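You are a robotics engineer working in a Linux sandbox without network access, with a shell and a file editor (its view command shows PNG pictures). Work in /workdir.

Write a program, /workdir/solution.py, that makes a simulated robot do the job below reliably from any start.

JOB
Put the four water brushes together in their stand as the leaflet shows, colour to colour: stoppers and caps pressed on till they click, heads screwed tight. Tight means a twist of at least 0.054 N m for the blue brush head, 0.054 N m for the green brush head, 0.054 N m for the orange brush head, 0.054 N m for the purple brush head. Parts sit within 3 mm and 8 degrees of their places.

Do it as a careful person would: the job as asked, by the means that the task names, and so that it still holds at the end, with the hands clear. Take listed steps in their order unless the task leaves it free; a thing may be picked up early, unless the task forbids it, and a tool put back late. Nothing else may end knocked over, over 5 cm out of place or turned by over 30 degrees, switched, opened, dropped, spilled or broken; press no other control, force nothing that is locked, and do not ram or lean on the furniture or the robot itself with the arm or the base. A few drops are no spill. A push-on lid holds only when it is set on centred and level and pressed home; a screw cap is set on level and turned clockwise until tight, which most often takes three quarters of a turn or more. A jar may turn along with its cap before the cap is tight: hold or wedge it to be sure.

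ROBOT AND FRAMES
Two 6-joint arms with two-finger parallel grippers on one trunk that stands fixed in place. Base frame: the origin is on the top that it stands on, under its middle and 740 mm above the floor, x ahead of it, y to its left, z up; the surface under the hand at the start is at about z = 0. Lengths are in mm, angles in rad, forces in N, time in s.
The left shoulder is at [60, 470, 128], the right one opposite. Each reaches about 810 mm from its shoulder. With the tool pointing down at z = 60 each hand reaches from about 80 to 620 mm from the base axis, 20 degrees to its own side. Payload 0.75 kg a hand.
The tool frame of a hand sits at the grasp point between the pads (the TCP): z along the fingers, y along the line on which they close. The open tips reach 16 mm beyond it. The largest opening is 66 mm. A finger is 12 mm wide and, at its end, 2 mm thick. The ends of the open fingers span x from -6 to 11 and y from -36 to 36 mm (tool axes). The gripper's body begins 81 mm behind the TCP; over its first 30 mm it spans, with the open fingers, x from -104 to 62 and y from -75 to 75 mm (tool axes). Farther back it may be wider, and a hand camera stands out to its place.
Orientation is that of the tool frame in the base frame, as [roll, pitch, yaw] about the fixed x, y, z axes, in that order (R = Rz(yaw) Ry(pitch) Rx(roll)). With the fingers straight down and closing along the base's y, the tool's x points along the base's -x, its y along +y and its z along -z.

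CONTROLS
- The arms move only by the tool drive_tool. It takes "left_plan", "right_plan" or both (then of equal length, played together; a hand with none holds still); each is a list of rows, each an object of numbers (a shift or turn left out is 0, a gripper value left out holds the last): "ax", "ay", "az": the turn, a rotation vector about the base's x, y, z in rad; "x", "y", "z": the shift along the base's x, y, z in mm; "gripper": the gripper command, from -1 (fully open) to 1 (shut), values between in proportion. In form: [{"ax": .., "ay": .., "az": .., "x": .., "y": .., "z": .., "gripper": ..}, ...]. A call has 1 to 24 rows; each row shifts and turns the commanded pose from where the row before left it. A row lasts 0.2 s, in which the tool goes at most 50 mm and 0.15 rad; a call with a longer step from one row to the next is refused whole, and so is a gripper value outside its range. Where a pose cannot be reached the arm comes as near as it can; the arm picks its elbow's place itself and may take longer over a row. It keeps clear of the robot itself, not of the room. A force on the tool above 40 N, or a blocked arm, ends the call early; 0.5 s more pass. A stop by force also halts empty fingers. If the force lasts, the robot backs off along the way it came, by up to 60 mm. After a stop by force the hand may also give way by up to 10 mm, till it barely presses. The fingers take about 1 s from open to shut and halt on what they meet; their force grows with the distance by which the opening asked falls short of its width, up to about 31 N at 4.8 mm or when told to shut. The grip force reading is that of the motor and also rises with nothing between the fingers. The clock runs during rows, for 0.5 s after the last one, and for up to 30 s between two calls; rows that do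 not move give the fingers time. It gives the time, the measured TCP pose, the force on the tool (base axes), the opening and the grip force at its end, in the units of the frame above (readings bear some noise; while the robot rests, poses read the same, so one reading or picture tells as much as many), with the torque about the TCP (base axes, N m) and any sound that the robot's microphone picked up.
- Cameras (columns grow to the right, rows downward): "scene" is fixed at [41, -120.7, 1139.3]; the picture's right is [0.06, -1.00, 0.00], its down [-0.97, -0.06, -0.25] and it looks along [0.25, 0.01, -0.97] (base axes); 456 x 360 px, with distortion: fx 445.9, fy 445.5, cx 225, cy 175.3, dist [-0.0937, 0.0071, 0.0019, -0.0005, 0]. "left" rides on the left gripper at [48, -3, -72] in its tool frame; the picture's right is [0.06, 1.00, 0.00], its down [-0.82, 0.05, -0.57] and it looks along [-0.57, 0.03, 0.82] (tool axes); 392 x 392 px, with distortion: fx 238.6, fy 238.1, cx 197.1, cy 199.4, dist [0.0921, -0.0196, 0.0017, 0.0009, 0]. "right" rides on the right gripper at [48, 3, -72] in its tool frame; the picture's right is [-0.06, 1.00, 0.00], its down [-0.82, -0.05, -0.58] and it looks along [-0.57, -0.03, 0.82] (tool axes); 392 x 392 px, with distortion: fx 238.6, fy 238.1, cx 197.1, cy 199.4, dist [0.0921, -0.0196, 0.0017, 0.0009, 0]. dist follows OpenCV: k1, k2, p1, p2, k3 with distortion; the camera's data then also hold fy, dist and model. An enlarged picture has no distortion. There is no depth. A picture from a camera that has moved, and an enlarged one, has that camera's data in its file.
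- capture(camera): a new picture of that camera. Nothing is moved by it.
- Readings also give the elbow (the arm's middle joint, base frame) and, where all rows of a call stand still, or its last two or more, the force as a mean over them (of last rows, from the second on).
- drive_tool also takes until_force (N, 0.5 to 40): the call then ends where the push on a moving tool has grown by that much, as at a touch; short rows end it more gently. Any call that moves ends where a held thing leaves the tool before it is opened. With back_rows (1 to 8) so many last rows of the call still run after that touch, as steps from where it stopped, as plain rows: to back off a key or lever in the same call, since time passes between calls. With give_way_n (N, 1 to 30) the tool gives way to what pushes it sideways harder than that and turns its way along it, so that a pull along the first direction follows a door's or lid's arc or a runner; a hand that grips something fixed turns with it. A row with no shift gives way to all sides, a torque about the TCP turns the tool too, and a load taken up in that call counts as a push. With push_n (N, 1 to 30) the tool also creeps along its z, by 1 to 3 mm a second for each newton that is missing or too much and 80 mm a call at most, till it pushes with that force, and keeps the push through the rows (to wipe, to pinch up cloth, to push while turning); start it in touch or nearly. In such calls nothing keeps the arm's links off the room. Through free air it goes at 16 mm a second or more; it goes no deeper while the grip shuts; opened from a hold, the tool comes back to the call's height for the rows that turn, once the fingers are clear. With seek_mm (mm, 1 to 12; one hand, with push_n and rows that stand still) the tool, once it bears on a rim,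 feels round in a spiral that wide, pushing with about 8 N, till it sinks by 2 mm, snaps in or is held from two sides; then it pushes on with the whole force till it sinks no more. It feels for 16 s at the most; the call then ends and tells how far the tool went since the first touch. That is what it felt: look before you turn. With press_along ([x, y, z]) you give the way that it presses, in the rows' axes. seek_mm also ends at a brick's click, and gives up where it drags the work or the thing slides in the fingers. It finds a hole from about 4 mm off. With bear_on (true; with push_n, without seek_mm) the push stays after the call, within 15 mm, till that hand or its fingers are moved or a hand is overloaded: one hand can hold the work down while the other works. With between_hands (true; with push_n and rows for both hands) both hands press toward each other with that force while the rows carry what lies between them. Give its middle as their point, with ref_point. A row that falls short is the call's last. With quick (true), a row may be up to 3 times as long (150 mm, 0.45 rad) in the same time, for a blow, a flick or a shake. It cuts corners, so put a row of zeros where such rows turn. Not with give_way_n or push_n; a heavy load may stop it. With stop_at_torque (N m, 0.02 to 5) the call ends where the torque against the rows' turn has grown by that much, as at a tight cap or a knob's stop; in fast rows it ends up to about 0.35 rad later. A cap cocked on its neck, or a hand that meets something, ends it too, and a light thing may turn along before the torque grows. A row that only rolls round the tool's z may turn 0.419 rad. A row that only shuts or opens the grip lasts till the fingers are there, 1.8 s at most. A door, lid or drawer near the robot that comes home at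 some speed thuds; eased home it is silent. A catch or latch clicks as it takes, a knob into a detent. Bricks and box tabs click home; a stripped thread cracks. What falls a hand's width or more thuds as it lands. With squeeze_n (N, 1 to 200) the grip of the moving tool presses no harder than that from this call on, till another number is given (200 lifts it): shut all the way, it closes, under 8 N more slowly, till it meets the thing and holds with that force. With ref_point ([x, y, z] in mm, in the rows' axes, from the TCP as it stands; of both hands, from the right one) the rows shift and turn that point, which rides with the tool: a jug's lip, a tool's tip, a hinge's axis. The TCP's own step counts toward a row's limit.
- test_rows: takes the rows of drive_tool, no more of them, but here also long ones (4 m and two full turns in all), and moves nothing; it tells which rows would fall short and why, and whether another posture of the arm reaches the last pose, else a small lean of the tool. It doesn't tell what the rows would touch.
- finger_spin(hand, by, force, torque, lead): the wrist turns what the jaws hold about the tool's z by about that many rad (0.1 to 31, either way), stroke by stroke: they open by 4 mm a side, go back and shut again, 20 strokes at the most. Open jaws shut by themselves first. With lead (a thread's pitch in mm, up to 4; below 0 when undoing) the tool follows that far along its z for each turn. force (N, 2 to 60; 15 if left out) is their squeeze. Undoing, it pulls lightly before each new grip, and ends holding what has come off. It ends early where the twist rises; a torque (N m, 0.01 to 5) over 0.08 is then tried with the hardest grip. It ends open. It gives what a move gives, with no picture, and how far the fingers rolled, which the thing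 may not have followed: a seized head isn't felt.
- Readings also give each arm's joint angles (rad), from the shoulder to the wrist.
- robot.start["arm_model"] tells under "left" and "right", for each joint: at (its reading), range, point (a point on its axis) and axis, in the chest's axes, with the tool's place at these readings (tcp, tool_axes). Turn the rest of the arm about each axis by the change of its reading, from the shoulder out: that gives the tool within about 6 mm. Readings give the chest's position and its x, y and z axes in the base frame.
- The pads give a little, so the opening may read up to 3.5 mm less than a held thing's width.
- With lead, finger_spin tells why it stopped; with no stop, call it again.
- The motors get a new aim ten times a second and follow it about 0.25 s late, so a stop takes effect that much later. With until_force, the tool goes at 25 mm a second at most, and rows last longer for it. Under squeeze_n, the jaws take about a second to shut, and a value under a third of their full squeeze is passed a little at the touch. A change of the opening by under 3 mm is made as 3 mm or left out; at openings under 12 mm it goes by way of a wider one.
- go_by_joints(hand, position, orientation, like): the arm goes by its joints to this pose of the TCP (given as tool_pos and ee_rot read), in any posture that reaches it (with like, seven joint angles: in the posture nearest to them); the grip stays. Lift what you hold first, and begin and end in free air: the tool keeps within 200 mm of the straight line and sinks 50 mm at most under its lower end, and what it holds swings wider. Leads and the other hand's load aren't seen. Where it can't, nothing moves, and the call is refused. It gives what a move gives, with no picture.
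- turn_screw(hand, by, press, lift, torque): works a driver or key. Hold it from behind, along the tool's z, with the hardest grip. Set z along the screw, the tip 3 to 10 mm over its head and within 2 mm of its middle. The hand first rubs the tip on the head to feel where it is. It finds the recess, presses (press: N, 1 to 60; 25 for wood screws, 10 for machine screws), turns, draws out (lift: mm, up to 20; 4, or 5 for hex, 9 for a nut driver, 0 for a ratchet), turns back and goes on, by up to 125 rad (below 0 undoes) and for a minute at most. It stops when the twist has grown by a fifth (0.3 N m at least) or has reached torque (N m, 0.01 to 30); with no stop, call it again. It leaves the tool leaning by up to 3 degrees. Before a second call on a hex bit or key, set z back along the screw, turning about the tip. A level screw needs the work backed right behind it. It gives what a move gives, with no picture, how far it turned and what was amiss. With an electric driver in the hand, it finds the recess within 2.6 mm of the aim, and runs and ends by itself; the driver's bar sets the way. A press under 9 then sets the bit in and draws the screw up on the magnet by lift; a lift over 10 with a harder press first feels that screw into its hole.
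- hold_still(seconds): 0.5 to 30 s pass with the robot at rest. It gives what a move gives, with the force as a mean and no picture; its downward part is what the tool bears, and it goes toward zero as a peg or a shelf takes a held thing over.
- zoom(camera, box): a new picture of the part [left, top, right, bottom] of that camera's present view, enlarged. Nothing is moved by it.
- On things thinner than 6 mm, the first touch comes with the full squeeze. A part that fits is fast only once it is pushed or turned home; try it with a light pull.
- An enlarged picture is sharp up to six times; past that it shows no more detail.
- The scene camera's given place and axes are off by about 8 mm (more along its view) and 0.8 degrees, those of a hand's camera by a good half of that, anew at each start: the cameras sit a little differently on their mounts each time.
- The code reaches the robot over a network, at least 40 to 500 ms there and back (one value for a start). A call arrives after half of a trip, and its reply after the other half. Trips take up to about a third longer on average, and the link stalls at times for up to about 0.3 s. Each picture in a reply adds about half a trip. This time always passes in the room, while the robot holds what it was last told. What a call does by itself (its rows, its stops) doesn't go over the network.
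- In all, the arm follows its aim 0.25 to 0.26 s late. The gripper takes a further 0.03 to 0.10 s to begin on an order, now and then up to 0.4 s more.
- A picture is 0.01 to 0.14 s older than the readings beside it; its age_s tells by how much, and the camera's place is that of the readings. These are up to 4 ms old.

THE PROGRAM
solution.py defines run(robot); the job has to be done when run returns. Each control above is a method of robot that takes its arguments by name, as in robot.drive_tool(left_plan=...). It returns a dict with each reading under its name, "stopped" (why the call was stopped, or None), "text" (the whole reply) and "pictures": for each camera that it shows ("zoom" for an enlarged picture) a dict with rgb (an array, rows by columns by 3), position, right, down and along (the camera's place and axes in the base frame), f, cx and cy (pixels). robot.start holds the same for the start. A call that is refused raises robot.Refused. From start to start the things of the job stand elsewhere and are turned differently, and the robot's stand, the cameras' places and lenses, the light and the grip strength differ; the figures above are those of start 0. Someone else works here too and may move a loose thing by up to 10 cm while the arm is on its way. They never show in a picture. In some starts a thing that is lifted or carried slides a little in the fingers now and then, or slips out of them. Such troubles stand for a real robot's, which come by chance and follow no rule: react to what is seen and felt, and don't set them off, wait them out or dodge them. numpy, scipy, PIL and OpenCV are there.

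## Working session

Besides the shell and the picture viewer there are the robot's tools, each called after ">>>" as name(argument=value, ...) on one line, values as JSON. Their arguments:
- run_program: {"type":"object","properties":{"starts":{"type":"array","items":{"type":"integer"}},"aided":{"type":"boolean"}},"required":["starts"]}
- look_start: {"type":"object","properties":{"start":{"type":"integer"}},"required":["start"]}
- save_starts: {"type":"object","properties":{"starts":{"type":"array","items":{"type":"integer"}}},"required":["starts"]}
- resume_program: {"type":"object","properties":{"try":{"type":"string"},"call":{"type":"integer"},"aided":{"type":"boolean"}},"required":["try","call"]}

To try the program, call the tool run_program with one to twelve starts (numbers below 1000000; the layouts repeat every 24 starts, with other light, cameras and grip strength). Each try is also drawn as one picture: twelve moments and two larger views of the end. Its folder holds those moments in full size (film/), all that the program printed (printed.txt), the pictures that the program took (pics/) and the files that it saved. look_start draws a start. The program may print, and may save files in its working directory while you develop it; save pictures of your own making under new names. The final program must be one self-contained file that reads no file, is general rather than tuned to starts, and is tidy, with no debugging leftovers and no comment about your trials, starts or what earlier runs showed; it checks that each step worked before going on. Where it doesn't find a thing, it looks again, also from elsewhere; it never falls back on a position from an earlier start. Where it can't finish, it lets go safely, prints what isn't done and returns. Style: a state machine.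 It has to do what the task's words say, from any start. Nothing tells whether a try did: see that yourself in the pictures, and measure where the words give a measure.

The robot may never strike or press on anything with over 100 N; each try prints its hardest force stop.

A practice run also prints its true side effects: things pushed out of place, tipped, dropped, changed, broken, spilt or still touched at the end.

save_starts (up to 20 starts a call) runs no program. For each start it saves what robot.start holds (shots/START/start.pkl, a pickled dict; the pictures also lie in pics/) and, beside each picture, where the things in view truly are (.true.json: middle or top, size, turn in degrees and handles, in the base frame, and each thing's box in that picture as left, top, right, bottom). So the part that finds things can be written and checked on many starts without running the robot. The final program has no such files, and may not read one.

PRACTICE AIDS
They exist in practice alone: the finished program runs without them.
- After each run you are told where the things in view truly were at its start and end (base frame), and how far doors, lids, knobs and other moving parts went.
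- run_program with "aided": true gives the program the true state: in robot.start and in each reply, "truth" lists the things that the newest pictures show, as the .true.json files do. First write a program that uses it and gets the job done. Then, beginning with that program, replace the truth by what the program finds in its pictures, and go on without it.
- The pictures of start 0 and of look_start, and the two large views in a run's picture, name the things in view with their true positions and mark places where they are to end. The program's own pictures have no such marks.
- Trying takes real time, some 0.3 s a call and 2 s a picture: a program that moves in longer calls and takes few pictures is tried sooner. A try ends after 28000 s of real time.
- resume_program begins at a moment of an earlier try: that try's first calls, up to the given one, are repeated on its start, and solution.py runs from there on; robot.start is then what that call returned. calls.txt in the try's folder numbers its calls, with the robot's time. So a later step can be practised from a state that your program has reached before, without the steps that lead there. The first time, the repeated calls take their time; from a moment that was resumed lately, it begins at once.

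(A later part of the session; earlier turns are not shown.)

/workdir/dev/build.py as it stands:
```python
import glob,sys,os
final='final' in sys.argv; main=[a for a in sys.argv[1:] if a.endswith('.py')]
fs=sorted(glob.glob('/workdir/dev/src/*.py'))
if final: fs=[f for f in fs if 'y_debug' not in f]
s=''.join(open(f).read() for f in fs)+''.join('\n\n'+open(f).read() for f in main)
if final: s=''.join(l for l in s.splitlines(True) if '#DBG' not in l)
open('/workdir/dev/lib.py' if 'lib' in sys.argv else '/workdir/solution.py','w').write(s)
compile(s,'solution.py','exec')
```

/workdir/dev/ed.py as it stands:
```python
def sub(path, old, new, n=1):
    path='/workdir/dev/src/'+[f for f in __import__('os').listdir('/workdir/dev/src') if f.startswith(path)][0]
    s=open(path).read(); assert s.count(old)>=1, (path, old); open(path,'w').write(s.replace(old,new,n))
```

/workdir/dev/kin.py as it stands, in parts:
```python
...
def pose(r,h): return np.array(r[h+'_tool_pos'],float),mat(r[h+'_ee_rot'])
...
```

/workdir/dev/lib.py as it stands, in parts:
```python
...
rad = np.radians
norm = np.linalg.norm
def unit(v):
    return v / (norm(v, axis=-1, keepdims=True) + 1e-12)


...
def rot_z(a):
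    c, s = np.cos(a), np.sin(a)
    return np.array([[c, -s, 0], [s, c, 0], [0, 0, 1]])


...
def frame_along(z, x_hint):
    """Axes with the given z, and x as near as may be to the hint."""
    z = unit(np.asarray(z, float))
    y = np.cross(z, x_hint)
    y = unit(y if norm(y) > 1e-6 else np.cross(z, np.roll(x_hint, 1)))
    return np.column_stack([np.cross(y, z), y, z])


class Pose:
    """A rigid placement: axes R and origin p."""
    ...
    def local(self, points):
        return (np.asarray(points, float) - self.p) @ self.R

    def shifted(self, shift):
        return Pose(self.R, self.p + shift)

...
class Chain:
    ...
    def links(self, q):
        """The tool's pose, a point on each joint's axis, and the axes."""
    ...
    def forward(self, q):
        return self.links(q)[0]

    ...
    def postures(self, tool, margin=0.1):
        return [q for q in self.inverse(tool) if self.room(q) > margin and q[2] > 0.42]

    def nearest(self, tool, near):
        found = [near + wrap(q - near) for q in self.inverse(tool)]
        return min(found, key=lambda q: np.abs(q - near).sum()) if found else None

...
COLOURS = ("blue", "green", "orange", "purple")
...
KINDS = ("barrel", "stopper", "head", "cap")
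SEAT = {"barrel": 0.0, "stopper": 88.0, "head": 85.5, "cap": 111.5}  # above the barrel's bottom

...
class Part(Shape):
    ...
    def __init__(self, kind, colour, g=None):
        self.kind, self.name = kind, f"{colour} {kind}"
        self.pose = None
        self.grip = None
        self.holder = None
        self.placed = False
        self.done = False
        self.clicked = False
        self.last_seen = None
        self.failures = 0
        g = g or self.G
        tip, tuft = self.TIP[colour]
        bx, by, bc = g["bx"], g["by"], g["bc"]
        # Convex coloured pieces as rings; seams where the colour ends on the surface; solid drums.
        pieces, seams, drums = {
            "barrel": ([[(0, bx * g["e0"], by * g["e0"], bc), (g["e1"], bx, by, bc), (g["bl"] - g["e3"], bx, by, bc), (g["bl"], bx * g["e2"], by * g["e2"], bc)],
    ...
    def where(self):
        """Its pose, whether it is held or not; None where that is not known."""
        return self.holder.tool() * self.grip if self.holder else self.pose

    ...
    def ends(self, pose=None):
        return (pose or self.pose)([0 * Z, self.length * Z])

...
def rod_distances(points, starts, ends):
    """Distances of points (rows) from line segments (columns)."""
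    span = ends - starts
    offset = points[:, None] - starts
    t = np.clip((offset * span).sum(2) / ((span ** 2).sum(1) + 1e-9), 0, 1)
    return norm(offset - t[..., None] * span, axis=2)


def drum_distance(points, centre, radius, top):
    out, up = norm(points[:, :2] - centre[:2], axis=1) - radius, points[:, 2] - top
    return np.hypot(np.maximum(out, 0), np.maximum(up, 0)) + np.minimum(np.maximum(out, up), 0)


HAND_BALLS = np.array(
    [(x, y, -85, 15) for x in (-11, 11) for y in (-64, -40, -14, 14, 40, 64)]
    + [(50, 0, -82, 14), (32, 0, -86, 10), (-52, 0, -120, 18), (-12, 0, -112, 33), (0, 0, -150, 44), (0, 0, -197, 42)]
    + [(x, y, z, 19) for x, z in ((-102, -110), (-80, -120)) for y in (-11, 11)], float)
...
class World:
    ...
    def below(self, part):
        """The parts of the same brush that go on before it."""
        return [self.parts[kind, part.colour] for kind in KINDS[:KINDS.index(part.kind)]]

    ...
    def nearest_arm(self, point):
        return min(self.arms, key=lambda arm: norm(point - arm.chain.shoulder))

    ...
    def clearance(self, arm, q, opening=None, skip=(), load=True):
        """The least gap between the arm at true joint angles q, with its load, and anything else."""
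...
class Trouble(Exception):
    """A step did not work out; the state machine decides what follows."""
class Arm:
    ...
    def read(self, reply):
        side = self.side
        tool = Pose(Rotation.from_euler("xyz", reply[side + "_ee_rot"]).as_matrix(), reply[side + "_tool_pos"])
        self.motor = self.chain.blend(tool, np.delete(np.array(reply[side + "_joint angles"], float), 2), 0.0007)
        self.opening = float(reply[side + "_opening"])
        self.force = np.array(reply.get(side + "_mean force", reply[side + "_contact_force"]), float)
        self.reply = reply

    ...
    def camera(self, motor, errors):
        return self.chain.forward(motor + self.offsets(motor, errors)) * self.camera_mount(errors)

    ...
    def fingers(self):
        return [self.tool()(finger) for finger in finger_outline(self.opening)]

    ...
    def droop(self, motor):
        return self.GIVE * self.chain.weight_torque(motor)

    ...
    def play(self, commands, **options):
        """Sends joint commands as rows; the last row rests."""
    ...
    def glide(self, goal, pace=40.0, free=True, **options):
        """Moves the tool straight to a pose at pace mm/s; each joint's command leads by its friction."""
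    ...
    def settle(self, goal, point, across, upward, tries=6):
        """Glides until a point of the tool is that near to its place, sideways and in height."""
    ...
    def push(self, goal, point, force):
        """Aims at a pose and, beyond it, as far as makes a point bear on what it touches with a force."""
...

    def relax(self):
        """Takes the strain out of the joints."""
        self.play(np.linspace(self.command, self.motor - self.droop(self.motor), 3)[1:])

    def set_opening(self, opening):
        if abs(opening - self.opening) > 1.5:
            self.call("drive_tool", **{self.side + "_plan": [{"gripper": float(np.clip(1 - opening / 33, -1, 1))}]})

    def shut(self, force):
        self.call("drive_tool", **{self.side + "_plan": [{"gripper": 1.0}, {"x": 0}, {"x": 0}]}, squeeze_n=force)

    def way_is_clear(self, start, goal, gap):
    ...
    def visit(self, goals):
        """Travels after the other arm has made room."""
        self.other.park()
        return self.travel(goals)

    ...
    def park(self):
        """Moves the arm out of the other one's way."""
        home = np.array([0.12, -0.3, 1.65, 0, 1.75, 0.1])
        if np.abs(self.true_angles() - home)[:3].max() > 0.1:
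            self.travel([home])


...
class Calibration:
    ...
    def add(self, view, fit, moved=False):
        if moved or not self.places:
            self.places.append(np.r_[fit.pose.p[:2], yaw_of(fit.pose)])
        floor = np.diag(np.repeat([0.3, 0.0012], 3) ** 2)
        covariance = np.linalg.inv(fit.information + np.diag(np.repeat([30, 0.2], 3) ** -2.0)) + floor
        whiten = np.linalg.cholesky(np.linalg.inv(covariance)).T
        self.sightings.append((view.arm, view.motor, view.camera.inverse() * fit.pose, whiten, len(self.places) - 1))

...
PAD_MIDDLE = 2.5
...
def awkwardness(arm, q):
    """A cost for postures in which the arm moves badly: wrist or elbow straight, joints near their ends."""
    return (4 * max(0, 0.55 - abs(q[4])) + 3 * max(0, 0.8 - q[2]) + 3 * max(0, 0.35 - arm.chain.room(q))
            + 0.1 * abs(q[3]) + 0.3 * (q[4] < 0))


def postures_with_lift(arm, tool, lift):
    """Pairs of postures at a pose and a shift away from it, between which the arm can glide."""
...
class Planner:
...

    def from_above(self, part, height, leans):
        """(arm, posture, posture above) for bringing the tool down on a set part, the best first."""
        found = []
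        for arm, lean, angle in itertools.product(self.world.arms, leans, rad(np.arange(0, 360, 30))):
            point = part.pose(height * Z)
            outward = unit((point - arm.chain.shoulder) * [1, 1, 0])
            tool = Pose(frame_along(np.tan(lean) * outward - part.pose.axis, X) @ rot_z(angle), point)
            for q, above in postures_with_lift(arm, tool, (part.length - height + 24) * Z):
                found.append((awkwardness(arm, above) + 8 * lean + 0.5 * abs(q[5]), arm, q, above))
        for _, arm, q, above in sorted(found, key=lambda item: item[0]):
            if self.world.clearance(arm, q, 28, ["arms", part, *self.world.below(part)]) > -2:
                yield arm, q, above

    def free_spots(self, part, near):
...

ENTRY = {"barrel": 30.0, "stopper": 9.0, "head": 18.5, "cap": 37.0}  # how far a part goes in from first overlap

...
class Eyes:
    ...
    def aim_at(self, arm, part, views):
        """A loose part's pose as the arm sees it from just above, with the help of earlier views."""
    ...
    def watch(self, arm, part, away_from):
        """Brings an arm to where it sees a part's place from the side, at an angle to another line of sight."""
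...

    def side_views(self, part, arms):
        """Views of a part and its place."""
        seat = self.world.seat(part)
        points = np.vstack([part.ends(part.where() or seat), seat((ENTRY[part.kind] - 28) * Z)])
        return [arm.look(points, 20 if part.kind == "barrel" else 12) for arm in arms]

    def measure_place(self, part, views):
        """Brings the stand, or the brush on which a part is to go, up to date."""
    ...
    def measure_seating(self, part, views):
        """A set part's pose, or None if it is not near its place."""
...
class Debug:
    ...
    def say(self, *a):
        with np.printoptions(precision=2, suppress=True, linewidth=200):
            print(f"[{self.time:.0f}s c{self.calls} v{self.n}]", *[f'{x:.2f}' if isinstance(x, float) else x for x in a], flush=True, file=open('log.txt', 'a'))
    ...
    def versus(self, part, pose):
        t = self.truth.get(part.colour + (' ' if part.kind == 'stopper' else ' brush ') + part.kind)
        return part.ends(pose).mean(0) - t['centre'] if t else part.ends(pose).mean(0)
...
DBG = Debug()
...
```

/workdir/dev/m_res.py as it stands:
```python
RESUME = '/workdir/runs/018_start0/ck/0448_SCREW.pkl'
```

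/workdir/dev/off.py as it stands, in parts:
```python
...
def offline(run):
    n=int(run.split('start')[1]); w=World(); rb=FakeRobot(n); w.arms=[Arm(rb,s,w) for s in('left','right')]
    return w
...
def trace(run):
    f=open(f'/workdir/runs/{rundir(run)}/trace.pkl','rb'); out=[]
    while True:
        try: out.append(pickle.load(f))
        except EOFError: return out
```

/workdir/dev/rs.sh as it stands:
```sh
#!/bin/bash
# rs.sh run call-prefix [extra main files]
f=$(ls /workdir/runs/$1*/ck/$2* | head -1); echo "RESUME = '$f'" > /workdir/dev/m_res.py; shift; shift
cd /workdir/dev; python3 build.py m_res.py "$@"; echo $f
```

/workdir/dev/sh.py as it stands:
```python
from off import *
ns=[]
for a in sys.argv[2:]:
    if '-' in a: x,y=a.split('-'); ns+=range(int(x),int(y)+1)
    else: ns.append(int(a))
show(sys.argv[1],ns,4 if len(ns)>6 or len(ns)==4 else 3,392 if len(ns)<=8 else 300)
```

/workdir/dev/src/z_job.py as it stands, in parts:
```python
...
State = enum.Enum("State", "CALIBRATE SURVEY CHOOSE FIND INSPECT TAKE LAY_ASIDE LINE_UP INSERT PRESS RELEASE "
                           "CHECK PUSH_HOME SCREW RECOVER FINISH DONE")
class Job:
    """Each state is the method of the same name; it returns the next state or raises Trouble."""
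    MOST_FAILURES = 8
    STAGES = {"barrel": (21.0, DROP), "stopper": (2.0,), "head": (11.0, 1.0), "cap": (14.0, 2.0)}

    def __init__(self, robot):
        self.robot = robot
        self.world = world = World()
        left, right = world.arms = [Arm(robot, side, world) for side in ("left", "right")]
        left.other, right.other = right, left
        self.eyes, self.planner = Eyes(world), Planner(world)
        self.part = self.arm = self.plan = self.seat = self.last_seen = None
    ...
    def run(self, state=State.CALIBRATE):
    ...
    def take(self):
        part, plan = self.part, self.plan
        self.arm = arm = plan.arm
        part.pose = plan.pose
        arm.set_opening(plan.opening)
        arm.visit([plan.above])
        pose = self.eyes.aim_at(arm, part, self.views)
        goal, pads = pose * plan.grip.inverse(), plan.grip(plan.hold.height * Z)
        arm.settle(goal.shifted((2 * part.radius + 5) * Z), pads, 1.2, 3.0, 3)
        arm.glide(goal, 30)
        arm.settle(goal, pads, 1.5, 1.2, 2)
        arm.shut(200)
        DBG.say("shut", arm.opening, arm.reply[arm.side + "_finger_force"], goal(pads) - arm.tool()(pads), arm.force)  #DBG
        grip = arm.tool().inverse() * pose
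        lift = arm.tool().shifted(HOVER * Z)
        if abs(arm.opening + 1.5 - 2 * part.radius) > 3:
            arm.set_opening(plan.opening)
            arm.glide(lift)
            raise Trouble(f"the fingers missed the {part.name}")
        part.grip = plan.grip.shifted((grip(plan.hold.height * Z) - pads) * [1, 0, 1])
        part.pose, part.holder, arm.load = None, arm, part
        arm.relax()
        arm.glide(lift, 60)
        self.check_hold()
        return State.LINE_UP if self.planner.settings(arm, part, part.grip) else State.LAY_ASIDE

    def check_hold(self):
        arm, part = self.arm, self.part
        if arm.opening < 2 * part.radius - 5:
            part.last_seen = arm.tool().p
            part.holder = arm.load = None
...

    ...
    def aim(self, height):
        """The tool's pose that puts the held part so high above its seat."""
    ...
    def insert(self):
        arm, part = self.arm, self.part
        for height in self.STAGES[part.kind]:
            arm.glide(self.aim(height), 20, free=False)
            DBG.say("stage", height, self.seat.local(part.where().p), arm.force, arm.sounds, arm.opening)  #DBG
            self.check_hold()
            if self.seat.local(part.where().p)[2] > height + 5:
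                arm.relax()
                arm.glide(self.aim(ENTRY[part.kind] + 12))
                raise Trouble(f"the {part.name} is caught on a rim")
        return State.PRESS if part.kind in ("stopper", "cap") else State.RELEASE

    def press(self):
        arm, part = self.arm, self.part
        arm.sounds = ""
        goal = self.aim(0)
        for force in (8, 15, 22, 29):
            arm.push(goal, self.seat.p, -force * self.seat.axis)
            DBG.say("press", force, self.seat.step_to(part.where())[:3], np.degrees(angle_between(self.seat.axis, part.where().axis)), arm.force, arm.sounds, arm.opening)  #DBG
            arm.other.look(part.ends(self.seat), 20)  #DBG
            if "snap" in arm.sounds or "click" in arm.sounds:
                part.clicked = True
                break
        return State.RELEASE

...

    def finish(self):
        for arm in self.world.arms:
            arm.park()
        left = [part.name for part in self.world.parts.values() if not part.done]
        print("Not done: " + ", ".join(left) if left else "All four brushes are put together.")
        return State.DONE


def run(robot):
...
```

>>> resume_program(try="018_start0", call=448, aided=true)

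```text
start 0: the program ran to its end; ended at 831 s after 61 calls; force stops 0; side effects: wb green head is still touched; picture: runs/021_start0/film.png
truly, at the start (base frame, mm): brush stand middle [312.0, 25.0, 23.0], turned -1.0 degrees; blue brush barrel middle [282.0, 168.0, 8.0], turned -90.0 degrees; green brush barrel middle [208.0, 265.0, 8.0], turned -130.0 degrees; orange brush barrel middle [345.0, 106.0, 8.0], turned -97.0 degrees; purple brush barrel middle [426.0, 211.0, 8.0], turned -68.0 degrees; blue stopper middle [200.0, -68.0, 6.0], turned 142.0 degrees; blue brush head middle [338.0, -76.0, 10.0], turned -114.0 degrees; blue brush cap middle [307.0, -162.0, 9.0], turned 107.0 degrees; green stopper middle [202.0, -127.0, 6.0], turned -152.0 degrees; green brush head middle [448.0, -136.0, 10.0], turned -72.0 degrees; green brush cap middle [288.0, -86.0, 9.0], turned -83.0 degrees; orange stopper middle [437.0, -189.0, 6.0], turned 47.0 degrees; orange brush head middle [397.0, -500.0, 8.0], turned -40.0 degrees; orange brush cap middle [348.0, -195.0, 9.0], turned -43.0 degrees; purple stopper middle [362.0, -472.0, 6.0], turned -12.0 degrees; purple brush head middle [246.0, -458.0, 8.0], turned -108.0 degrees
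truly, at the end (base frame, mm): brush stand middle [312.0, 25.0, 23.0], turned -1.0 degrees; blue brush barrel middle [222.0, 31.0, 65.0], turned 179.0 degrees; green brush barrel middle [280.0, 28.0, 65.0], turned 179.0 degrees; orange brush barrel middle [342.0, 29.0, 65.0], turned 179.0 degrees; purple brush barrel middle [402.0, 28.0, 65.0], turned 179.0 degrees; blue stopper middle [222.0, 31.0, 114.0], turned -60.0 degrees; blue brush head middle [338.0, -76.0, 10.0], turned -114.0 degrees; blue brush cap middle [307.0, -162.0, 9.0], turned 107.0 degrees; green brush head middle [276.0, 25.0, 131.0], turned -71.0 degrees; green brush cap middle [288.0, -86.0, 9.0], turned -83.0 degrees; orange stopper middle [342.0, 29.0, 113.0], turned -61.0 degrees; orange brush head middle [397.0, -500.0, 8.0], turned -41.0 degrees; orange brush cap middle [348.0, -195.0, 9.0], turned -43.0 degrees; purple stopper middle [402.0, 28.0, 114.0], turned -74.0 degrees; purple brush head middle [246.0, -458.0, 8.0], turned -108.0 degrees; purple brush cap middle [437.0, -69.0, 9.0], turned -171.0 degrees
```

```bash
cd /workdir/runs/021_start0 && cut -d']' -f2- log.txt | cut -c1-220 | head -70
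```

```text
 shut 18.50 [ 0.28 -0.03 23.05] [-5.08  9.49 -0.22]
 turn 0 2.63 lag 10 M 0.08 F [-4.1  8.7  0.1] [-0.52 -1.66 21.47] 18.50 -22.00 [105.0, 165.0] [282.0, 29.0, 135.0] 174.00
 shut 17.80 [-0.55  0.63 23.97] [  6.   -12.65   0.85]
 turn 1 2.63 lag 6 M 0.11 F [  4.7 -10.1  -0.1] [ 1.05  0.15 23.97] 17.80 34.00 [105.0, 165.0] [284.0, 31.0, 135.0] 178.00
 shut 18.50 [-0.56  0.49 24.12] [  7.91 -13.76   0.84]
 turn 2 2.63 lag -2 M 0.08 F [ 1.6 -4.8 -0.3] [-1.39 -0.28 23.68] 18.50 83.00 [103.0, 162.0] [282.0, 30.0, 133.0] 175.00
 shut 18.10 [-0.36 -0.87 22.98] [-3.96  8.2   0.09]
 turn 3 -1.27 lag 3 M 0.06 F [-5.1  9.7 -0.5] [-0.17 -1.09 22.98] 18.10 -2.00 [102.0, 161.0] [282.0, 30.0, 132.0] 173.00
 turn 3 -1.07 lag 3 M 0.10 F [-1.   0.7  0.5] [-0.07 -1.14 23.06] 18.10 -13.00 [102.0, 161.0] [282.0, 30.0, 132.0] 173.00
 turn 3 -0.87 lag 4 M 0.12 F [ 0.2 -1.1  1.6] [-0.29 -1.29 22.97] 18.10 -25.00 [102.0, 161.0] [282.0, 30.0, 132.0] 173.00
 turn 3 -0.67 lag 1 M 0.14 F [-1.4  2.2 -0.5] [ 0.01 -1.37 23.17] 18.10 -36.00 [102.0, 161.0] [282.0, 30.0, 132.0] 173.00
 turn 3 -0.47 lag 3 M 0.10 F [-0.7  0.1  0.2] [-0.05 -1.36 23.11] 18.10 -47.00 [102.0, 161.0] [282.0, 30.0, 132.0] 173.00
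 turn 3 -0.27 lag 1 M 0.11 F [-0.3 -1.   0.5] [-0.04 -1.29 23.28] 18.10 -59.00 [102.0, 161.0] [282.0, 30.0, 132.0] 171.00
 turn 3 -0.08 lag 6 M 0.15 F [-1.8  0.7 -0.1] [-0.32 -1.36 23.16] 18.10 -70.00 [102.0, 161.0] [282.0, 30.0, 132.0] 170.00
 turn 3 0.12 lag 7 M 0.20 F [-2.3  1.2 -0.5] [-0.2  -1.57 23.08] 17.80 -76.00 [102.0, 161.0] [282.0, 30.0, 132.0] 169.00
 turn 3 0.32 lag 11 M 0.32 F [-4.1  8.6  0.2] [-0.25 -1.02 23.31] 17.80 -84.00 [102.0, 161.0] [281.0, 30.0, 132.0] 167.00
 turn 3 0.52 lag 11 M 0.40 F [-3.2  5.8  0.7] [ 0.14 -0.03 23.3 ] 18.10 -84.00 [102.0, 161.0] [282.0, 30.0, 132.0] 166.00
 turn 3 0.73 lag 2 M 0.22 F [-3.3  5.1  0.2] [ 1.47  1.51 23.26] 17.40 -81.00 [102.0, 161.0] [282.0, 29.0, 132.0] 169.00
 turn 3 0.92 lag 8 M 0.25 F [-0.4  2.   2.4] [ 3.19  2.2  22.99] 17.00 -82.00 [102.0, 161.0] [282.0, 29.0, 132.0] 168.00
 turn 3 1.13 lag 4 M 0.17 F [-0.7  0.9  0.7] [ 4.81  2.81 23.13] 15.50 -79.00 [102.0, 161.0] [281.0, 28.0, 132.0] 172.00
 turn 3 1.33 lag 4 M 0.17 F [ 3.  -2.8  2.6] [ 6.57  1.96 23.12] 14.10 -71.00 [100.0, 161.0] [275.0, 23.0, 131.0] 179.00
    reply drive_tool left ['stopped in row 1 (left hand): the held thing left the tool; the commanded pose is now the measured one'] stopped in row 1 (left hand): the held thing left the tool; the commanded pose is now t
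```

```bash
cd /workdir/dev
python3 - <<'EOF'
from ed import *
sub('d_parts','"stopper": 88.0, "head": 85.5, "cap": 111.5','"stopper": 88.0, "head": 85.0, "cap": 111.0')
sub('g_','"head": 18.5','"head": 21.0')
sub('f_','''    def relax(self):
        """Takes the strain out of the joints."""
        self.play(np.linspace(self.command, self.motor - self.droop(self.motor), 3)[1:])
''','''    def relax(self):
        """Takes the strain out of the joints."""
        self.play(np.linspace(self.command, self.motor - self.droop(self.motor), 4)[1:])

    def twist(self, angle, step, **options):
        """Rolls the hand about its z by the last joint alone; returns how far it went and why it stopped."""
        start, roll = self.motor[5], np.eye(6)[5] * self.chain.sign[5]
        rows = min(23, int(np.ceil(abs(angle) / step)))
        reply = self.play([self.command + roll * a for a in np.linspace(0, angle, rows + 1)[1:]], **options)
        return (self.motor[5] - start) * roll[5], reply["stopped"]
''')
sub('g_','''    def from_above(self, part, height, leans):
        """(arm, posture, posture above) for bringing the tool down on a set part, the best first."""
        found = []
        for arm, lean, angle in itertools.product(self.world.arms, leans, rad(np.arange(0, 360, 30))):
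            point = part.pose(height * Z)
            outward = unit((point - arm.chain.shoulder) * [1, 1, 0])
            tool = Pose(frame_along(np.tan(lean) * outward - part.pose.axis, X) @ rot_z(angle), point)
            for q, above in postures_with_lift(arm, tool, (part.length - height + 24) * Z):
                found.append((awkwardness(arm, above) + 8 * lean + 0.5 * abs(q[5]), arm, q, above))
        for _, arm, q, above in sorted(found, key=lambda item: item[0]):
            if self.world.clearance(arm, q, 28, ["arms", part, *self.world.below(part)]) > -2:
                yield arm, q, above
''','''    def from_above(self, part, point, lift, leans):
        """(arm, posture, posture above) for bringing the tool down along a set part's axis, the best first.

        point: the point of the tool that is to meet the part. The last joint is left at its middle.
        """
        found = []
        for arm, lean in itertools.product(self.world.arms, rad(leans)):
            target = part.pose(point[0] * Z)
            outward = unit((target - arm.chain.shoulder) * [1, 1, 0])
            R = frame_along(np.tan(lean) * outward - part.pose.axis, -outward)
            tool = Pose(R, target - R @ point[1])
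            for q in arm.chain.postures(tool, 0.12):
                for slant in (0, 0.1, 0.2):
                    back = np.tan(lean + slant) * outward
                    above = arm.chain.nearest(Pose(frame_along(back - Z, -outward), tool.p + lift * Z), q)
                    if above is not None and above[2] > 0.36:
                        found.append((awkwardness(arm, q) + 12 * lean + 3 * slant, arm, q, above))
                        break
        return [item[1:] for item in sorted(found, key=lambda item: item[0])]

    def sweep(self, arm, q, part):
        """The widest clear range of the last joint round a head, as turns about the tool's z."""
        angles, skip = np.linspace(-2.6, 2.6, 27), ["arms", part, *self.world.below(part)]
        clear = [self.world.clearance(arm, np.r_[q[:5], a * arm.chain.sign[5]], 28, skip) > -4 for a in angles]
        runs = [[a for a, _ in run] for free, run in itertools.groupby(zip(angles, clear), lambda item: item[1]) if free]
        best = max(runs, key=len, default=[0.0])
        return best[0], best[-1]
''')
EOF
python3 - <<'EOF'
s=open('/workdir/dev/src/z_job.py').read()
a=s.index('    def press(self):'); b=s.index('    def finish(self):')
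s=s[:a]+'''    def bear_down(self, goal, point):
        """Presses harder and harder on the part until it snaps home."""
        arm, part = self.arm, self.part
        arm.sounds = ""
        for force in (12, 20, 28, 36, 44, 52, 60, 68):
            reply = arm.push(goal, point, -force * self.seat.axis)
            sunk = self.seat.local(arm.tool().p) - self.seat.local(goal.p)
            DBG.say("press", force, sunk, arm.force, arm.sounds, arm.opening)  #DBG
            part.fastened = "snap" in arm.sounds or "click" in arm.sounds
            if part.fastened or reply["stopped"] or norm(arm.force) > 32 or norm(sunk) > 7:
                break
        arm.relax()

    def press(self):
        self.bear_down(self.aim(0), self.seat.p)
        return State.RELEASE

    def release(self):
        arm, part = self.arm, self.part
        arm.set_opening(2 * part.radius + 9)
        part.pose, part.placed, part.holder, arm.load = self.seat, True, None, None
        tool = arm.tool()
        arm.glide(tool.shifted(-32 * tool.axis + 6 * Z), 50)
        self.views = self.eyes.side_views(part, (arm, arm.other))
        return State.CHECK

    def check(self):
        """Measures how a set part sits, and decides what it still needs."""
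        part, world, eyes = self.part, self.world, self.eyes
        views, self.views = self.views or eyes.two_sides(part), []
        if part.kind != "barrel":
            eyes.measure_place(part, views)
        self.seat, pose = world.seat(part), eyes.measure_seating(part, views)
        if pose is None:
            part.last_seen, part.pose, part.placed = self.seat.p, None, False
            raise Trouble(f"the {part.name} is not in its place")
        part.pose = pose
        world.stand_shape.filled.add(part.colour)
        DBG.say("truth", DBG.versus(part, pose))  #DBG
        height = self.seat.local(pose.p)[2]
        if part.kind == "barrel" or (part.fastened and height < 1.5):
            part.done = True
            return State.CHOOSE
        return State.SCREW if part.kind == "head" else State.PUSH_HOME

    def push_home(self):
        """Presses a stopper or a cap from above with the tips of the shut fingers."""
        part, tips = self.part, np.array([PAD_MIDDLE, 0, 16.0])
        ways = self.planner.from_above(part, (part.length, tips), 30, (0, 8, 16, 24))
        if not ways:
            raise Trouble(f"the {part.name} is out of reach")
        self.arm, q, above = ways[0]
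        arm, goal = self.arm, self.arm.chain.forward(q)
        arm.set_opening(0)
        arm.visit([above])
        arm.settle(goal.shifted(5 * Z), tips, 0.7, 2.0)
        arm.glide(goal, 20, free=False)
        self.bear_down(goal, goal(tips))
        arm.glide(arm.chain.forward(above))
        part.failures += 1
        return State.CHECK if part.fastened else State.CHOOSE

    def screw(self):
        """Turns a head on from above, stroke by stroke, until the twist has stopped the hand twice running."""
        part = self.part
        for arm, q, above in self.planner.from_above(part, (23 - self.seat.local(part.pose.p)[2], 0 * Z), 62, (0, 2, 4, 6)):
            first, last = self.planner.sweep(arm, q, part)
            if last - first > 1.5:
                break
        else:
            raise Trouble(f"the {part.name} cannot be turned")
        self.arm, way = arm, arm.chain.sign[5]
        q[5] = above[5] = way * first
        goal = arm.chain.forward(q)
        DBG.say("sweep", arm.side, first, last, q)  #DBG
        arm.set_opening(28)
        arm.visit([above])
        arm.settle(goal.shifted(38 * Z), 0 * Z, 1.0, 3.0, 3)
        arm.glide(goal, 30)
        turned, stops = 0.0, 0
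        while stops < 2 and turned < 32:
            arm.settle(goal, 0 * Z, 0.7, 1.5, 4)
            arm.shut(200)
            if abs(arm.opening + 1.5 - 2 * part.radius) > 2.5:
                raise Trouble(f"the fingers missed the {part.name}")
            angle, stopped = arm.twist(min(last - first, 1.2) if stops else last - first, 0.22, stop_at_torque=0.12)
            DBG.say("twist", angle, stopped, arm.reply[arm.side + "_moment"], arm.opening, self.seat.local(arm.tool().p))  #DBG
            turned += angle
            stops = stops + 1 if stopped and "torque" in stopped else 0
            arm.set_opening(28)
            if arm.twist(first - way * arm.command[5], 0.4)[1]:
                raise Trouble("the hand met something as it turned back")
        arm.glide(arm.chain.forward(above), 50)
        part.fastened = stops == 2
        part.failures += 1
        return State.CHECK

    def recover(self):
        self.setbacks += 1
        self.views = []
        if self.part is None or self.setbacks > 60:
            return State.FINISH
        self.part.failures += 1
        if self.part.holder:
            try:
                self.check_hold()
            except Trouble:
                return State.CHOOSE
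            return State.LINE_UP if self.part.failures % 3 else State.LAY_ASIDE
        return State.CHOOSE

'''+s[b:]
s=s.replace('''        return State.PRESS if part.kind in ("stopper", "cap") else State.RELEASE''','''        if part.kind in ("stopper", "cap"):
            return State.PRESS
        arm.relax()
        return State.RELEASE''')
s=s.replace('''        pose = self.eyes.aim_at(arm, part, self.views)
''','''        pose, self.views = self.eyes.aim_at(arm, part, self.views), []
''')
s=s.replace('"head": (11.0, 1.0)','"head": (12.0, 3.5)')
open('/workdir/dev/src/z_job.py','w').write(s)
from ed import *
sub('d_parts','self.clicked = False','self.fastened = False')
sub('h_','''    def side_views(self, part, arms):
        """Views of a part and its place."""
        seat = self.world.seat(part)
        points = np.vstack([part.ends(part.where() or seat), seat((ENTRY[part.kind] - 28) * Z)])''','''    def two_sides(self, part):
        """Views of a set part from two sides."""
        arm, views = self.world.nearest_arm(part.pose.p), []
        arm.other.park()
        sight = np.cross(Z, part.pose.p - arm.chain.shoulder)
        for _ in range(2):
            self.watch(arm, part, sight)
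            views += self.side_views(part, [arm])
            sight = part.pose.p - views[0].camera.p
        return views

    def side_views(self, part, arms):
        """Views of a part and its place."""
        seat = self.world.seat(part)
        points = np.vstack([part.ends(part.where() or seat), seat(-22 * Z * (part.kind != "barrel") + 15 * Z * (part.kind == "barrel"))])''')
EOF
cat > m_x.py <<'EOF'
def MAIN(job, state):
    for c in COLOURS:
        p = job.world.parts['stopper', c]
        p.done = p.fastened = c in ('green', 'orange')
    DBG.stop = lambda job, state: job.setbacks > 4
    job.views = []
    job.run(state)
EOF
./rs.sh 016_start0 0417_CHOOSE m_x.py
```

```text
/workdir/runs/016_start0/ck/0417_CHOOSE.pkl
```

>>> resume_program(try="016_start0", call=417, aided=true)

```text
start 0: the program ran to its end; ended at 1384 s after 357 calls; force stops 0; side effects: none; picture: runs/022_start0/film.png
truly, at the start (base frame, mm): brush stand middle [312.0, 25.0, 23.0], turned -1.0 degrees; blue brush barrel middle [282.0, 168.0, 8.0], turned -90.0 degrees; green brush barrel middle [208.0, 265.0, 8.0], turned -130.0 degrees; orange brush barrel middle [345.0, 106.0, 8.0], turned -97.0 degrees; purple brush barrel middle [426.0, 211.0, 8.0], turned -68.0 degrees; blue stopper middle [200.0, -68.0, 6.0], turned 142.0 degrees; blue brush head middle [338.0, -76.0, 10.0], turned -114.0 degrees; blue brush cap middle [307.0, -162.0, 9.0], turned 107.0 degrees; green stopper middle [202.0, -127.0, 6.0], turned -152.0 degrees; green brush head middle [448.0, -136.0, 10.0], turned -72.0 degrees; green brush cap middle [288.0, -86.0, 9.0], turned -83.0 degrees; orange stopper middle [437.0, -189.0, 6.0], turned 47.0 degrees; orange brush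 head middle [397.0, -500.0, 8.0], turned -40.0 degrees; orange brush cap middle [348.0, -195.0, 9.0], turned -43.0 degrees; purple stopper middle [362.0, -472.0, 6.0], turned -12.0 degrees; purple brush head middle [246.0, -458.0, 8.0], turned -108.0 degrees
truly, at the end (base frame, mm): brush stand middle [312.0, 26.0, 23.0], turned -1.0 degrees; blue brush barrel middle [222.0, 31.0, 65.0], turned 174.0 degrees; green brush barrel middle [282.0, 30.0, 65.0], turned 174.0 degrees; orange brush barrel middle [342.0, 29.0, 65.0], turned 177.0 degrees; purple brush barrel middle [402.0, 27.0, 65.0], turned 179.0 degrees; blue brush head middle [222.0, 31.0, 129.0], turned -156.0 degrees; blue brush cap middle [307.0, -162.0, 9.0], turned 107.0 degrees; green brush head middle [282.0, 30.0, 131.0], turned -67.0 degrees; green brush cap middle [288.0, -84.0, 9.0], turned 94.0 degrees; orange stopper middle [342.0, 29.0, 113.0], turned -63.0 degrees; orange brush head middle [342.0, 29.0, 132.0], turned -84.0 degrees; orange brush cap middle [348.0, -195.0, 9.0], turned -43.0 degrees; purple stopper middle [402.0, 27.0, 113.0], turned -74.0 degrees; purple brush head middle [246.0, -458.0, 8.0], turned -108.0 degrees; purple brush cap middle [437.0, -69.0, 9.0], turned -171.0 degrees; peg board middle [340.0, -325.0, 11.0], turned -90.0 degrees
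```

```bash
cd /workdir/dev; cat > lg.sh <<'EOF'
#!/bin/bash
# lg.sh run [from-pattern]
f=$(ls -d /workdir/runs/$1* | head -1)
grep -v "== \(CHOOSE\|RELEASE\|INSERT\|CHECK\|PRESS\|RECOVER\|TAKE\|LINE\)" $f/log.txt | sed -e 's/^\[[0-9]*s c[0-9]* \(v[0-9]*\)\]/\1/' -e 's/  */ /g' -e 's/ (real.*//' | cut -c1-${W:-190}
EOF
chmod +x lg.sh; ./lg.sh 022 | head -190
```

```text
v108 stack 0.83 111 [ 0.5 -0.64 0.52 -0.03 -0.09 -1.06]
v108 seating blue stopper 0.99 79 [-0.06 0.05 1.45 -0.06 0.15 0.1 ]
v108 truth [2.14 0.57 0.97]
v108 == PUSH_HOME blue stopper
v108 press 12 [-0.15 -1.29 0.38] [ -3.41 -12.64 2.58] 0.00
v108 press 20 [ 0.13 -0.29 0.51] [-0.02 -0.26 12.02] 0.00
v108 press 28 [0.2 0.28 0.16] [-1.68 -5.75 14.49] 0.00
v108 reply drive_tool right ['heard: snap'] None
v108 press 36 [-0.01 -0.02 -0.7 ] [ 0.44 1.2 20.48] heard: snap 0.00
v110 stack 0.77 72 [ 0.35 0.62 0.72 0.25 0.02 -0.49]
v110 seating blue stopper 1.00 60 [ 0.04 -0.04 0.09 0.36 0.03 -0.17]
v110 truth [2.27 0.2 0.82]
v112 stack 0.89 109 [ 0.82 0.87 -0.37 0.34 -0.16 0.48]
v112 seating purple stopper 0.91 70 [ 0.44 0.12 1.4 0.34 -0.36 0.07]
v112 truth [2.75 0.47 0.03]
v112 == PUSH_HOME purple stopper
v112 press 12 [-0.73 0.71 -1.15] [-9.59 12.36 0.11] 0.00
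v112 press 20 [-0.65 0.39 -1.54] [-7.34 9.48 7.1 ] 0.00
v112 press 28 [-0.32 -0.79 -1.81] [-1.7 1.82 14.69] 0.00
v112 reply drive_tool left ['heard: snap'] None
v112 press 36 [-0.81 -0.31 -2.62] [ 4.29 -6.19 21.97] heard: snap 0.00
v114 stack 0.85 69 [ 0.43 0.15 0.21 0.02 -0.09 -0.32]
v114 seating purple stopper 1.00 66 [ 0.17 0.12 0.15 0.37 -0.3 -0.03]
v114 truth [2.22 1.31 0.36]
v114 == INSPECT blue head
v115 noted ['blue head'] unknown [] leads 9
v116 measured green cap 0.85 105 [ 0.65 0.2 -1.36] [-0.99 -0.11 -0.01]
v116 measured blue head 0.88 189 [ 1.05 -0.46 -0.7 ] [-0.97 -0.23 -0. ]
v116 height -0.45
v116 plan right 1 30.00 15 28.50 0.07 0.32 [2.5 0. 8.54] [ 1.1 0.44 1.8 -0.67 0.66 -1.78]
v117 aimed blue head 1.00 108 [ 0.03 -0.03 0.38] [ 0.01 -0.01 -0.39]
v117 shut 17.80 31.30 [-0.4 -0.65 -0.48] [0.16 0.82 3.56]
v119 grip 0.61 71 [-0.34 0.16 -0.92 0.06 0.75 -0.02] at [ 3.76 -0.16 9.65]
v119 stack 0.83 118 [ 0.72 0.87 0.47 0.22 -0.27 0.48]
v119 miss [-0.51 0.6 -8.43] 0.26
v119 settled [-0.07 0.33 -0.31] 1
v119 stage 12.00 [-0.11 -0.01 11.33] [0.2 1.9 3.7] heard: snap 17.80
v119 stage 3.50 [-0.11 0.2 6.01] [-2.9 0.8 6.1] heard: snap 17.80
v121 stack 0.96 73 [ 0.94 0.89 0.66 -0.13 -0.04 1.15]
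v121 seating blue head 0.84 152 [ 0.03 -0.07 6.4 0.12 -0.33 -0.42]
v121 truth [2.6 1.1 1.06]
v121 == SCREW blue head
v121 sweep left -2.60 2.60 [ 1.21 0.4 1.36 -0.01 1.38 2.6 ]
v121 twist 5.20 None [-0.14, -0.13, 0.11] 18.50 [-1.32 -1.11 21. ]
v121 twist 5.19 None [0.17, 0.08, 0.11] 18.10 [-1.17 -1.66 24.28]
v121 twist 5.19 None [-0.32, -0.12, 0.13] 17.80 [-0.73 -0.35 21.91]
v121 reply drive_tool left ['stopped in row 17 (left hand): the torque grew by the amount asked; the commanded pose is now the measured one'] stopped in row 17 (left hand): the torque grew b
v121 twist 3.61 stopped in row 17 (left hand): the torque grew by the amount asked; the commanded pose is now the measured one [0.13, 0.15, -0.02] 17.80 [-0.9 -1.92 24.6 ]
v121 reply drive_tool left ['stopped in row 4 (left hand): the torque grew by the amount asked; the commanded pose is now the measured one'] stopped in row 4 (left hand): the torque grew by 
v121 twist 0.52 stopped in row 4 (left hand): the torque grew by the amount asked; the commanded pose is now the measured one [0.1, 0.11, 0.01] 18.10 [ 0.48 0.03 22.01]
v123 stack 0.81 51 [-0.1 0.89 1.21 0.2 0.24 1.02]
v123 seating blue head 0.75 99 [ 0.58 -0.91 -0.02 -0.06 -0.63 0.24]
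v123 truth [2.5 0.69 1.18]
v123 == INSPECT green head
v124 noted ['green head'] unknown [] leads 9
v125 measured purple cap 1.00 36 [437.92 -70.48 8.36] [ 0.24 0.97 -0.01]
v125 measured green head 0.97 211 [ 0.69 -1.43 -0.98] [0.95 0.32 0. ]
v125 height -0.79
v125 plan right -1 15.00 15 28.50 2.68 3.02 [2.5 0. 8.29] [ 0.68 0.8 1.05 0.09 1.54 -2.79]
v126 aimed green head 0.92 95 [-0.36 0.37 0.17] [-0. 0.01 -0.78]
v126 shut 18.50 31.00 [ 0.03 -0.48 0.19] [-1.93 -0.96 3.27]
v128 grip 0.93 100 [ 0.06 0.73 0.28 -0.55 -0.67 0.06] at [ 2.51 -0.11 8.99]
v128 stack 0.91 107 [ 2.07 0.85 0.48 0.58 -0.64 1.99]
v128 miss [-0.68 0.37 -9.09] 0.81
v128 settled [ 0.07 -0.24 -0.74] 1
v128 stage 12.00 [-1.05 0.54 12.49] [1.2 0.7 4.9] heard: snap 18.10
v128 stage 3.50 [-1.01 0.72 6.28] [-3.1 -1.1 5.9] heard: snap 18.10
v130 stack 0.89 66 [ 1.27 1.37 0.33 0.52 -0.75 2.61]
v130 seating green head 0.94 166 [ 0.2 0.14 6.24 -0.01 0.35 0.06]
v130 truth [2.93 0.18 0.06]
v130 == SCREW green head
v130 sweep left -2.60 2.60 [ 1.1 0.5 1.2 -0.01 1.45 2.6 ]
v130 twist 5.19 None [0.01, -0.14, 0.09] 17.80 [ 0.09 -0.24 23.65]
v130 twist 5.19 None [-0.02, 0.03, 0.13] 18.10 [ 0.19 -1.23 23.27]
v130 twist 5.20 None [-0.11, -0.15, 0.1] 18.50 [ 0.1 -0.21 23.34]
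v130 reply drive_tool left ['stopped in row 17 (left hand): the torque grew by the amount asked; the commanded pose is now the measured one'] stopped in row 17 (left hand): the torque grew b
v130 twist 3.57 stopped in row 17 (left hand): the torque grew by the amount asked; the commanded pose is now the measured one [0.23, -0.03, -0.03] 18.50 [-0.23 -0.58 24.56]
v130 reply drive_tool left ['stopped in row 3 (left hand): the torque grew by the amount asked; the commanded pose is now the measured one'] stopped in row 3 (left hand): the torque grew by 
v130 twist 0.33 stopped in row 3 (left hand): the torque grew by the amount asked; the commanded pose is now the measured one [0.03, -0.1, -0.07] 18.10 [ 0.91 0.22 22.49]
v132 stack 0.93 66 [ 0.48 -0.13 0.56 -0.06 -0.03 1.78]
v132 seating green head 0.93 137 [ 0.08 0.07 -0. 0.29 -0.14 0.11]
v132 truth [2.25 0.68 0.06]
v132 == INSPECT orange head
v133 noted ['orange head'] unknown [] leads 9
v134 measured orange head 0.99 203 [-3.21 -2.37 -1.4 ] [-0.02 -0.99 -0.14]
v134 height -2.04
v134 plan right -1 15.00 15 28.50 2.45 2.77 [2.5 0. 7.22] [-0.28 0.23 2.09 0.47 0.99 -2.13]
v135 aimed orange head 0.82 86 [ 0.01 -0.3 0.97] [ 0. -0. -2.02]
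v135 shut 18.10 30.90 [ 0.75 0.54 -0.11] [ 2.52 -0.01 4.06]
v137 grip 0.78 88 [-0.71 1.41 -0.19 -1.5 0.55 0. ] at [ 2.13 -0.56 9.36]
v137 stack 0.88 98 [ 0.93 1.31 0.44 0.22 -0.28 1.24]
v137 miss [-0.2 0.43 -7.71] 1.88
v137 settled [ 0.42 -0.1 1.02] 3
v137 stage 12.00 [-0.51 -0.45 13.88] [1.1 1.3 4.4] heard: snap 18.10
v137 stage 3.50 [-0.63 0.52 5.97] [-2.1 -2.6 5.4] heard: snap 18.10
v139 stack 0.97 66 [ 0.93 0.96 0.45 0.34 -0.3 1.22]
v139 seating orange head 0.79 136 [-0.05 0.02 5.66 -0. 0.02 0.58]
v139 truth [2.08 0.68 0.1 ]
v139 == SCREW orange head
v139 sweep left -2.60 2.60 [ 1. 0.63 0.98 -0.01 1.54 2.6 ]
v139 twist 5.19 None [0.11, 0.07, 0.07] 17.80 [ 0.25 -1.17 24.89]
v139 twist 5.20 None [-0.22, -0.21, 0.1] 17.80 [-0.27 -0.63 23.05]
v139 twist 5.19 None [-0.07, -0.03, 0.13] 18.10 [ 0.05 -1.48 25.51]
v139 reply drive_tool left ['stopped in row 19 (left hand): the torque grew by the amount asked; the commanded pose is now the measured one'] stopped in row 19 (left hand): the torque grew b
v139 twist 3.98 stopped in row 19 (left hand): the torque grew by the amount asked; the commanded pose is now the measured one [0.03, -0.15, 0.01] 17.80 [ 0.99 0.48 24.24]
v139 reply drive_tool left ['stopped in row 3 (left hand): the torque grew by the amount asked; the commanded pose is now the measured one'] stopped in row 3 (left hand): the torque grew by 
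v139 twist 0.24 stopped in row 3 (left hand): the torque grew by the amount asked; the commanded pose is now the measured one [0.16, 0.18, -0.09] 18.50 [ 0.55 0.28 22.03]
v141 stack 0.97 62 [ 0.57 -0.18 0.26 -0.22 -0.06 1.29]
v141 seating orange head 0.87 131 [ 0.04 0.06 0.38 0.62 -0.06 0.16]
v141 truth [2.27 0.43 0.64]
v141 == INSPECT purple head
v142 noted ['purple head'] unknown [] leads 9
v143 measured purple head 0.96 208 [-3.28 -0.25 -1.36] [-0.92 -0.36 -0.16]
v143 height -1.80
v143 plan right 1 12.00 15 28.50 1.93 2.25 [ 2.5 0. 13.34] [-0.51 -0.18 2.69 0.74 0.88 1.71]
v144 aimed purple head 0.93 62 [ 0.07 -0.41 0.19] [-0.02 0. -1.73]
v144 reply drive_tool right ["right hand out of reach, approached as far as the arm can: row 1 (row 1: the arm would meet the robot's body; short by 5.0 mm and 0.017 rad)"] None
v144 shut 0.00 24.20 [ 2.89 -0.96 -23.4 ] [ 2.18 -1. 2.31]
v144 TROUBLE: the fingers missed the purple head
v144 == INSPECT purple head
v145 noted ['purple head'] unknown [] leads 9
v146 measured purple head 0.91 203 [-3.5 -0.53 -1.77] [-0.92 -0.36 -0.16]
v146 height -2.20
v146 plan right 1 12.00 15 28.50 1.93 2.25 [ 2.5 0. 13.33] [-0.52 -0.18 2.69 0.74 0.88 1.71]
v147 aimed purple head 0.93 62 [ 0.01 -0.01 0.32] [-0.01 -0. -2.2 ]
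v147 reply drive_tool right ["right hand out of reach, approached as far as the arm can: row 1 (row 1: the arm would meet the robot's body; short by 4.0 mm and 0.0 rad)"] None
v147 shut 0.00 24.40 [ 0.76 -1.35 -23.97] [ 1.84 -2.25 2.54]
v147 TROUBLE: the fingers missed the purple head
v147 == INSPECT purple head
v148 noted ['purple head'] unknown [] leads 9
v149 measured purple head 0.85 190 [-3.46 -0.44 -1.09] [-0.92 -0.36 -0.16]
v149 height -1.52
v149 plan right 1 12.00 15 28.50 1.93 2.25 [ 2.5 0. 13.34] [-0.51 -0.18 2.69 0.74 0.88 1.71]
v150 aimed purple head 0.96 64 [ 0.44 -0.26 0.14] [ 0.03 -0.01 -1.57]
v150 reply drive_tool right ["right hand out of reach, approached as far as the arm can: row 1 (row 1: the arm would meet the robot's body; short by 5.0 mm and 0.0 rad)"] None
v150 shut 0.00 24.30 [ 1.62 -1.5 -22.53] [ 1.49 -1.19 1.61]
v150 TROUBLE: the fingers missed the purple head
v150 == INSPECT purple head
v151 noted ['purple head'] unknown [] leads 9
v152 measured purple head 0.88 197 [-3.5 -0.56 -1.6 ] [-0.92 -0.36 -0.16]
v152 height -2.02
v152 plan right 1 12.00 15 28.50 1.93 2.25 [ 2.5 0. 13.32] [-0.52 -0.18 2.69 0.74 0.88 1.71]
v153 aimed purple head 0.93 63 [ 0.39 -0.18 0.35] [-0.05 -0.02 -2.01]
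v153 reply drive_tool right ["right hand out of reach, approached as far as the arm can: row 1 (row 1: the arm would meet the robot's body; short by 6.0 mm and 0.0 rad)"] None
v153 shut 0.00 23.90 [ 1.53 -0.94 -23.51] [-0.52 -0.53 3.43]
v153 TROUBLE: the fingers missed the purple head
v153 == INSPECT purple head
v154 noted ['purple head'] unknown [] leads 9
v155 measured purple head 0.80 180 [-3.49 -0.68 -1.47] [-0.92 -0.36 -0.16]
v155 height -1.86
v155 plan right 1 12.00 15 28.50 1.93 2.25 [ 2.5 0. 13.3] [-0.52 -0.18 2.7 0.74 0.88 1.7 ]
v156 aimed purple head 0.95 63 [0.48 0.06 0.3 ] [ 0.05 -0.01 -1.87]
v156 reply drive_tool right ["right hand out of reach, approached as far as the arm can: row 1 (row 1: the arm would meet the robot's body; short by 5.0 mm and 0.0 rad)"] None
v156 shut 0.00 24.50 [ 2.03 -3.05 -23.75] [ 2.84 -2.49 1.66]
v156 TROUBLE: the fingers missed the purple head
```

```bash
cd /workdir/dev && python3 build.py lib
python3 - <<'EOF'
from off import *
np.set_printoptions(precision=1,suppress=True,linewidth=200)
tr=trace('022'); w=offline('start0'); a=w.arms[1]
ms=[t for t in tr if 'TAKE purple head' in t[6] and t[0]=='right']
for t in ms[:9]:
    tool,j,_=a.chain.links(t[3]); b=HAND_BALLS; h=tool(b[:,:3]); sh=a.chain.shoulder
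    g1=drum_distance(h,sh,106,22)-b[:,3]; g2=drum_distance(h,sh,66,80)-b[:,3]
    own=rod_distances(h,np.array([sh-60*Z,sh]),np.array([sh+30*Z,j[2]]))-[62,36]-b[:,3:]
    print(t[2],tool.p,np.round(t[3],2).tolist(),'plate %.0f'%g1.min(),b[g1.argmin()],'drum %.0f'%g2.min(),b[g2.argmin()],own.min(0),'wrist',j[3]-sh)
EOF
cat ../runs/022_start0/printed.txt; python3 sh.py 022_start0 142-144
```

```text
go_by_joints [ 251.1 -461.1   63.8] [-0.48, -0.35, 2.62, 0.58, 1.06, 1.92] plate 84 [-102.   11. -110.   19.] drum 45 [-102.  -11. -110.   19.] [22.  48.1] wrist [162.6 -84.5 110.1]
hold_still [ 251.7 -461.3   63.8] [-0.48, -0.35, 2.62, 0.59, 1.06, 1.92] plate 83 [-102.   11. -110.   19.] drum 44 [-102.  -11. -110.   19.] [21.6 47.7] wrist [162.1 -84.9 109.8]
drive_tool [ 250.8 -461.9   41.7] [-0.49, -0.28, 2.66, 0.63, 0.97, 1.83] plate 61 [-102.   11. -110.   19.] drum 27 [-102.  -11. -110.   19.] [21.  48.8] wrist [160.5 -86.   87.2]
drive_tool [ 250.9 -462.    41.7] [-0.49, -0.28, 2.66, 0.63, 0.97, 1.83] plate 61 [-102.   11. -110.   19.] drum 27 [-102.  -11. -110.   19.] [21.  48.9] wrist [160.5 -86.1  87.2]
drive_tool [ 249.2 -461.    40.9] [-0.49, -0.28, 2.66, 0.63, 0.96, 1.83] plate 60 [-102.   11. -110.   19.] drum 25 [-102.  -11. -110.   19.] [19.1 47.1] wrist [159.  -85.2  86.5]
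drive_tool [ 247.9 -461.    41. ] [-0.49, -0.28, 2.67, 0.63, 0.97, 1.84] plate 60 [-102.   11. -110.   19.] drum 25 [-102.  -11. -110.   19.] [18.3 46.1] wrist [158.8 -85.1  86.8]
drive_tool [ 247.5 -460.5   40.6] [-0.49, -0.28, 2.67, 0.63, 0.97, 1.84] plate 60 [-102.   11. -110.   19.] drum 25 [-102.  -11. -110.   19.] [18.2 46.1] wrist [158.9 -85.2  86.1]
drive_tool [ 247.6 -460.3   40.7] [-0.49, -0.28, 2.67, 0.63, 0.97, 1.83] plate 60 [-102.   11. -110.   19.] drum 25 [-102.  -11. -110.   19.] [18.4 46.4] wrist [159.  -85.2  86.1]
drive_tool [ 245.1 -458.8  106.5] [-0.49, -0.48, 2.54, 0.54, 1.25, 2.04] plate 125 [-102.   11. -110.   19.] drum 80 [-102.   11. -110.   19.] [17.1 50.7] wrist [157.9 -85.1 151.4]
```

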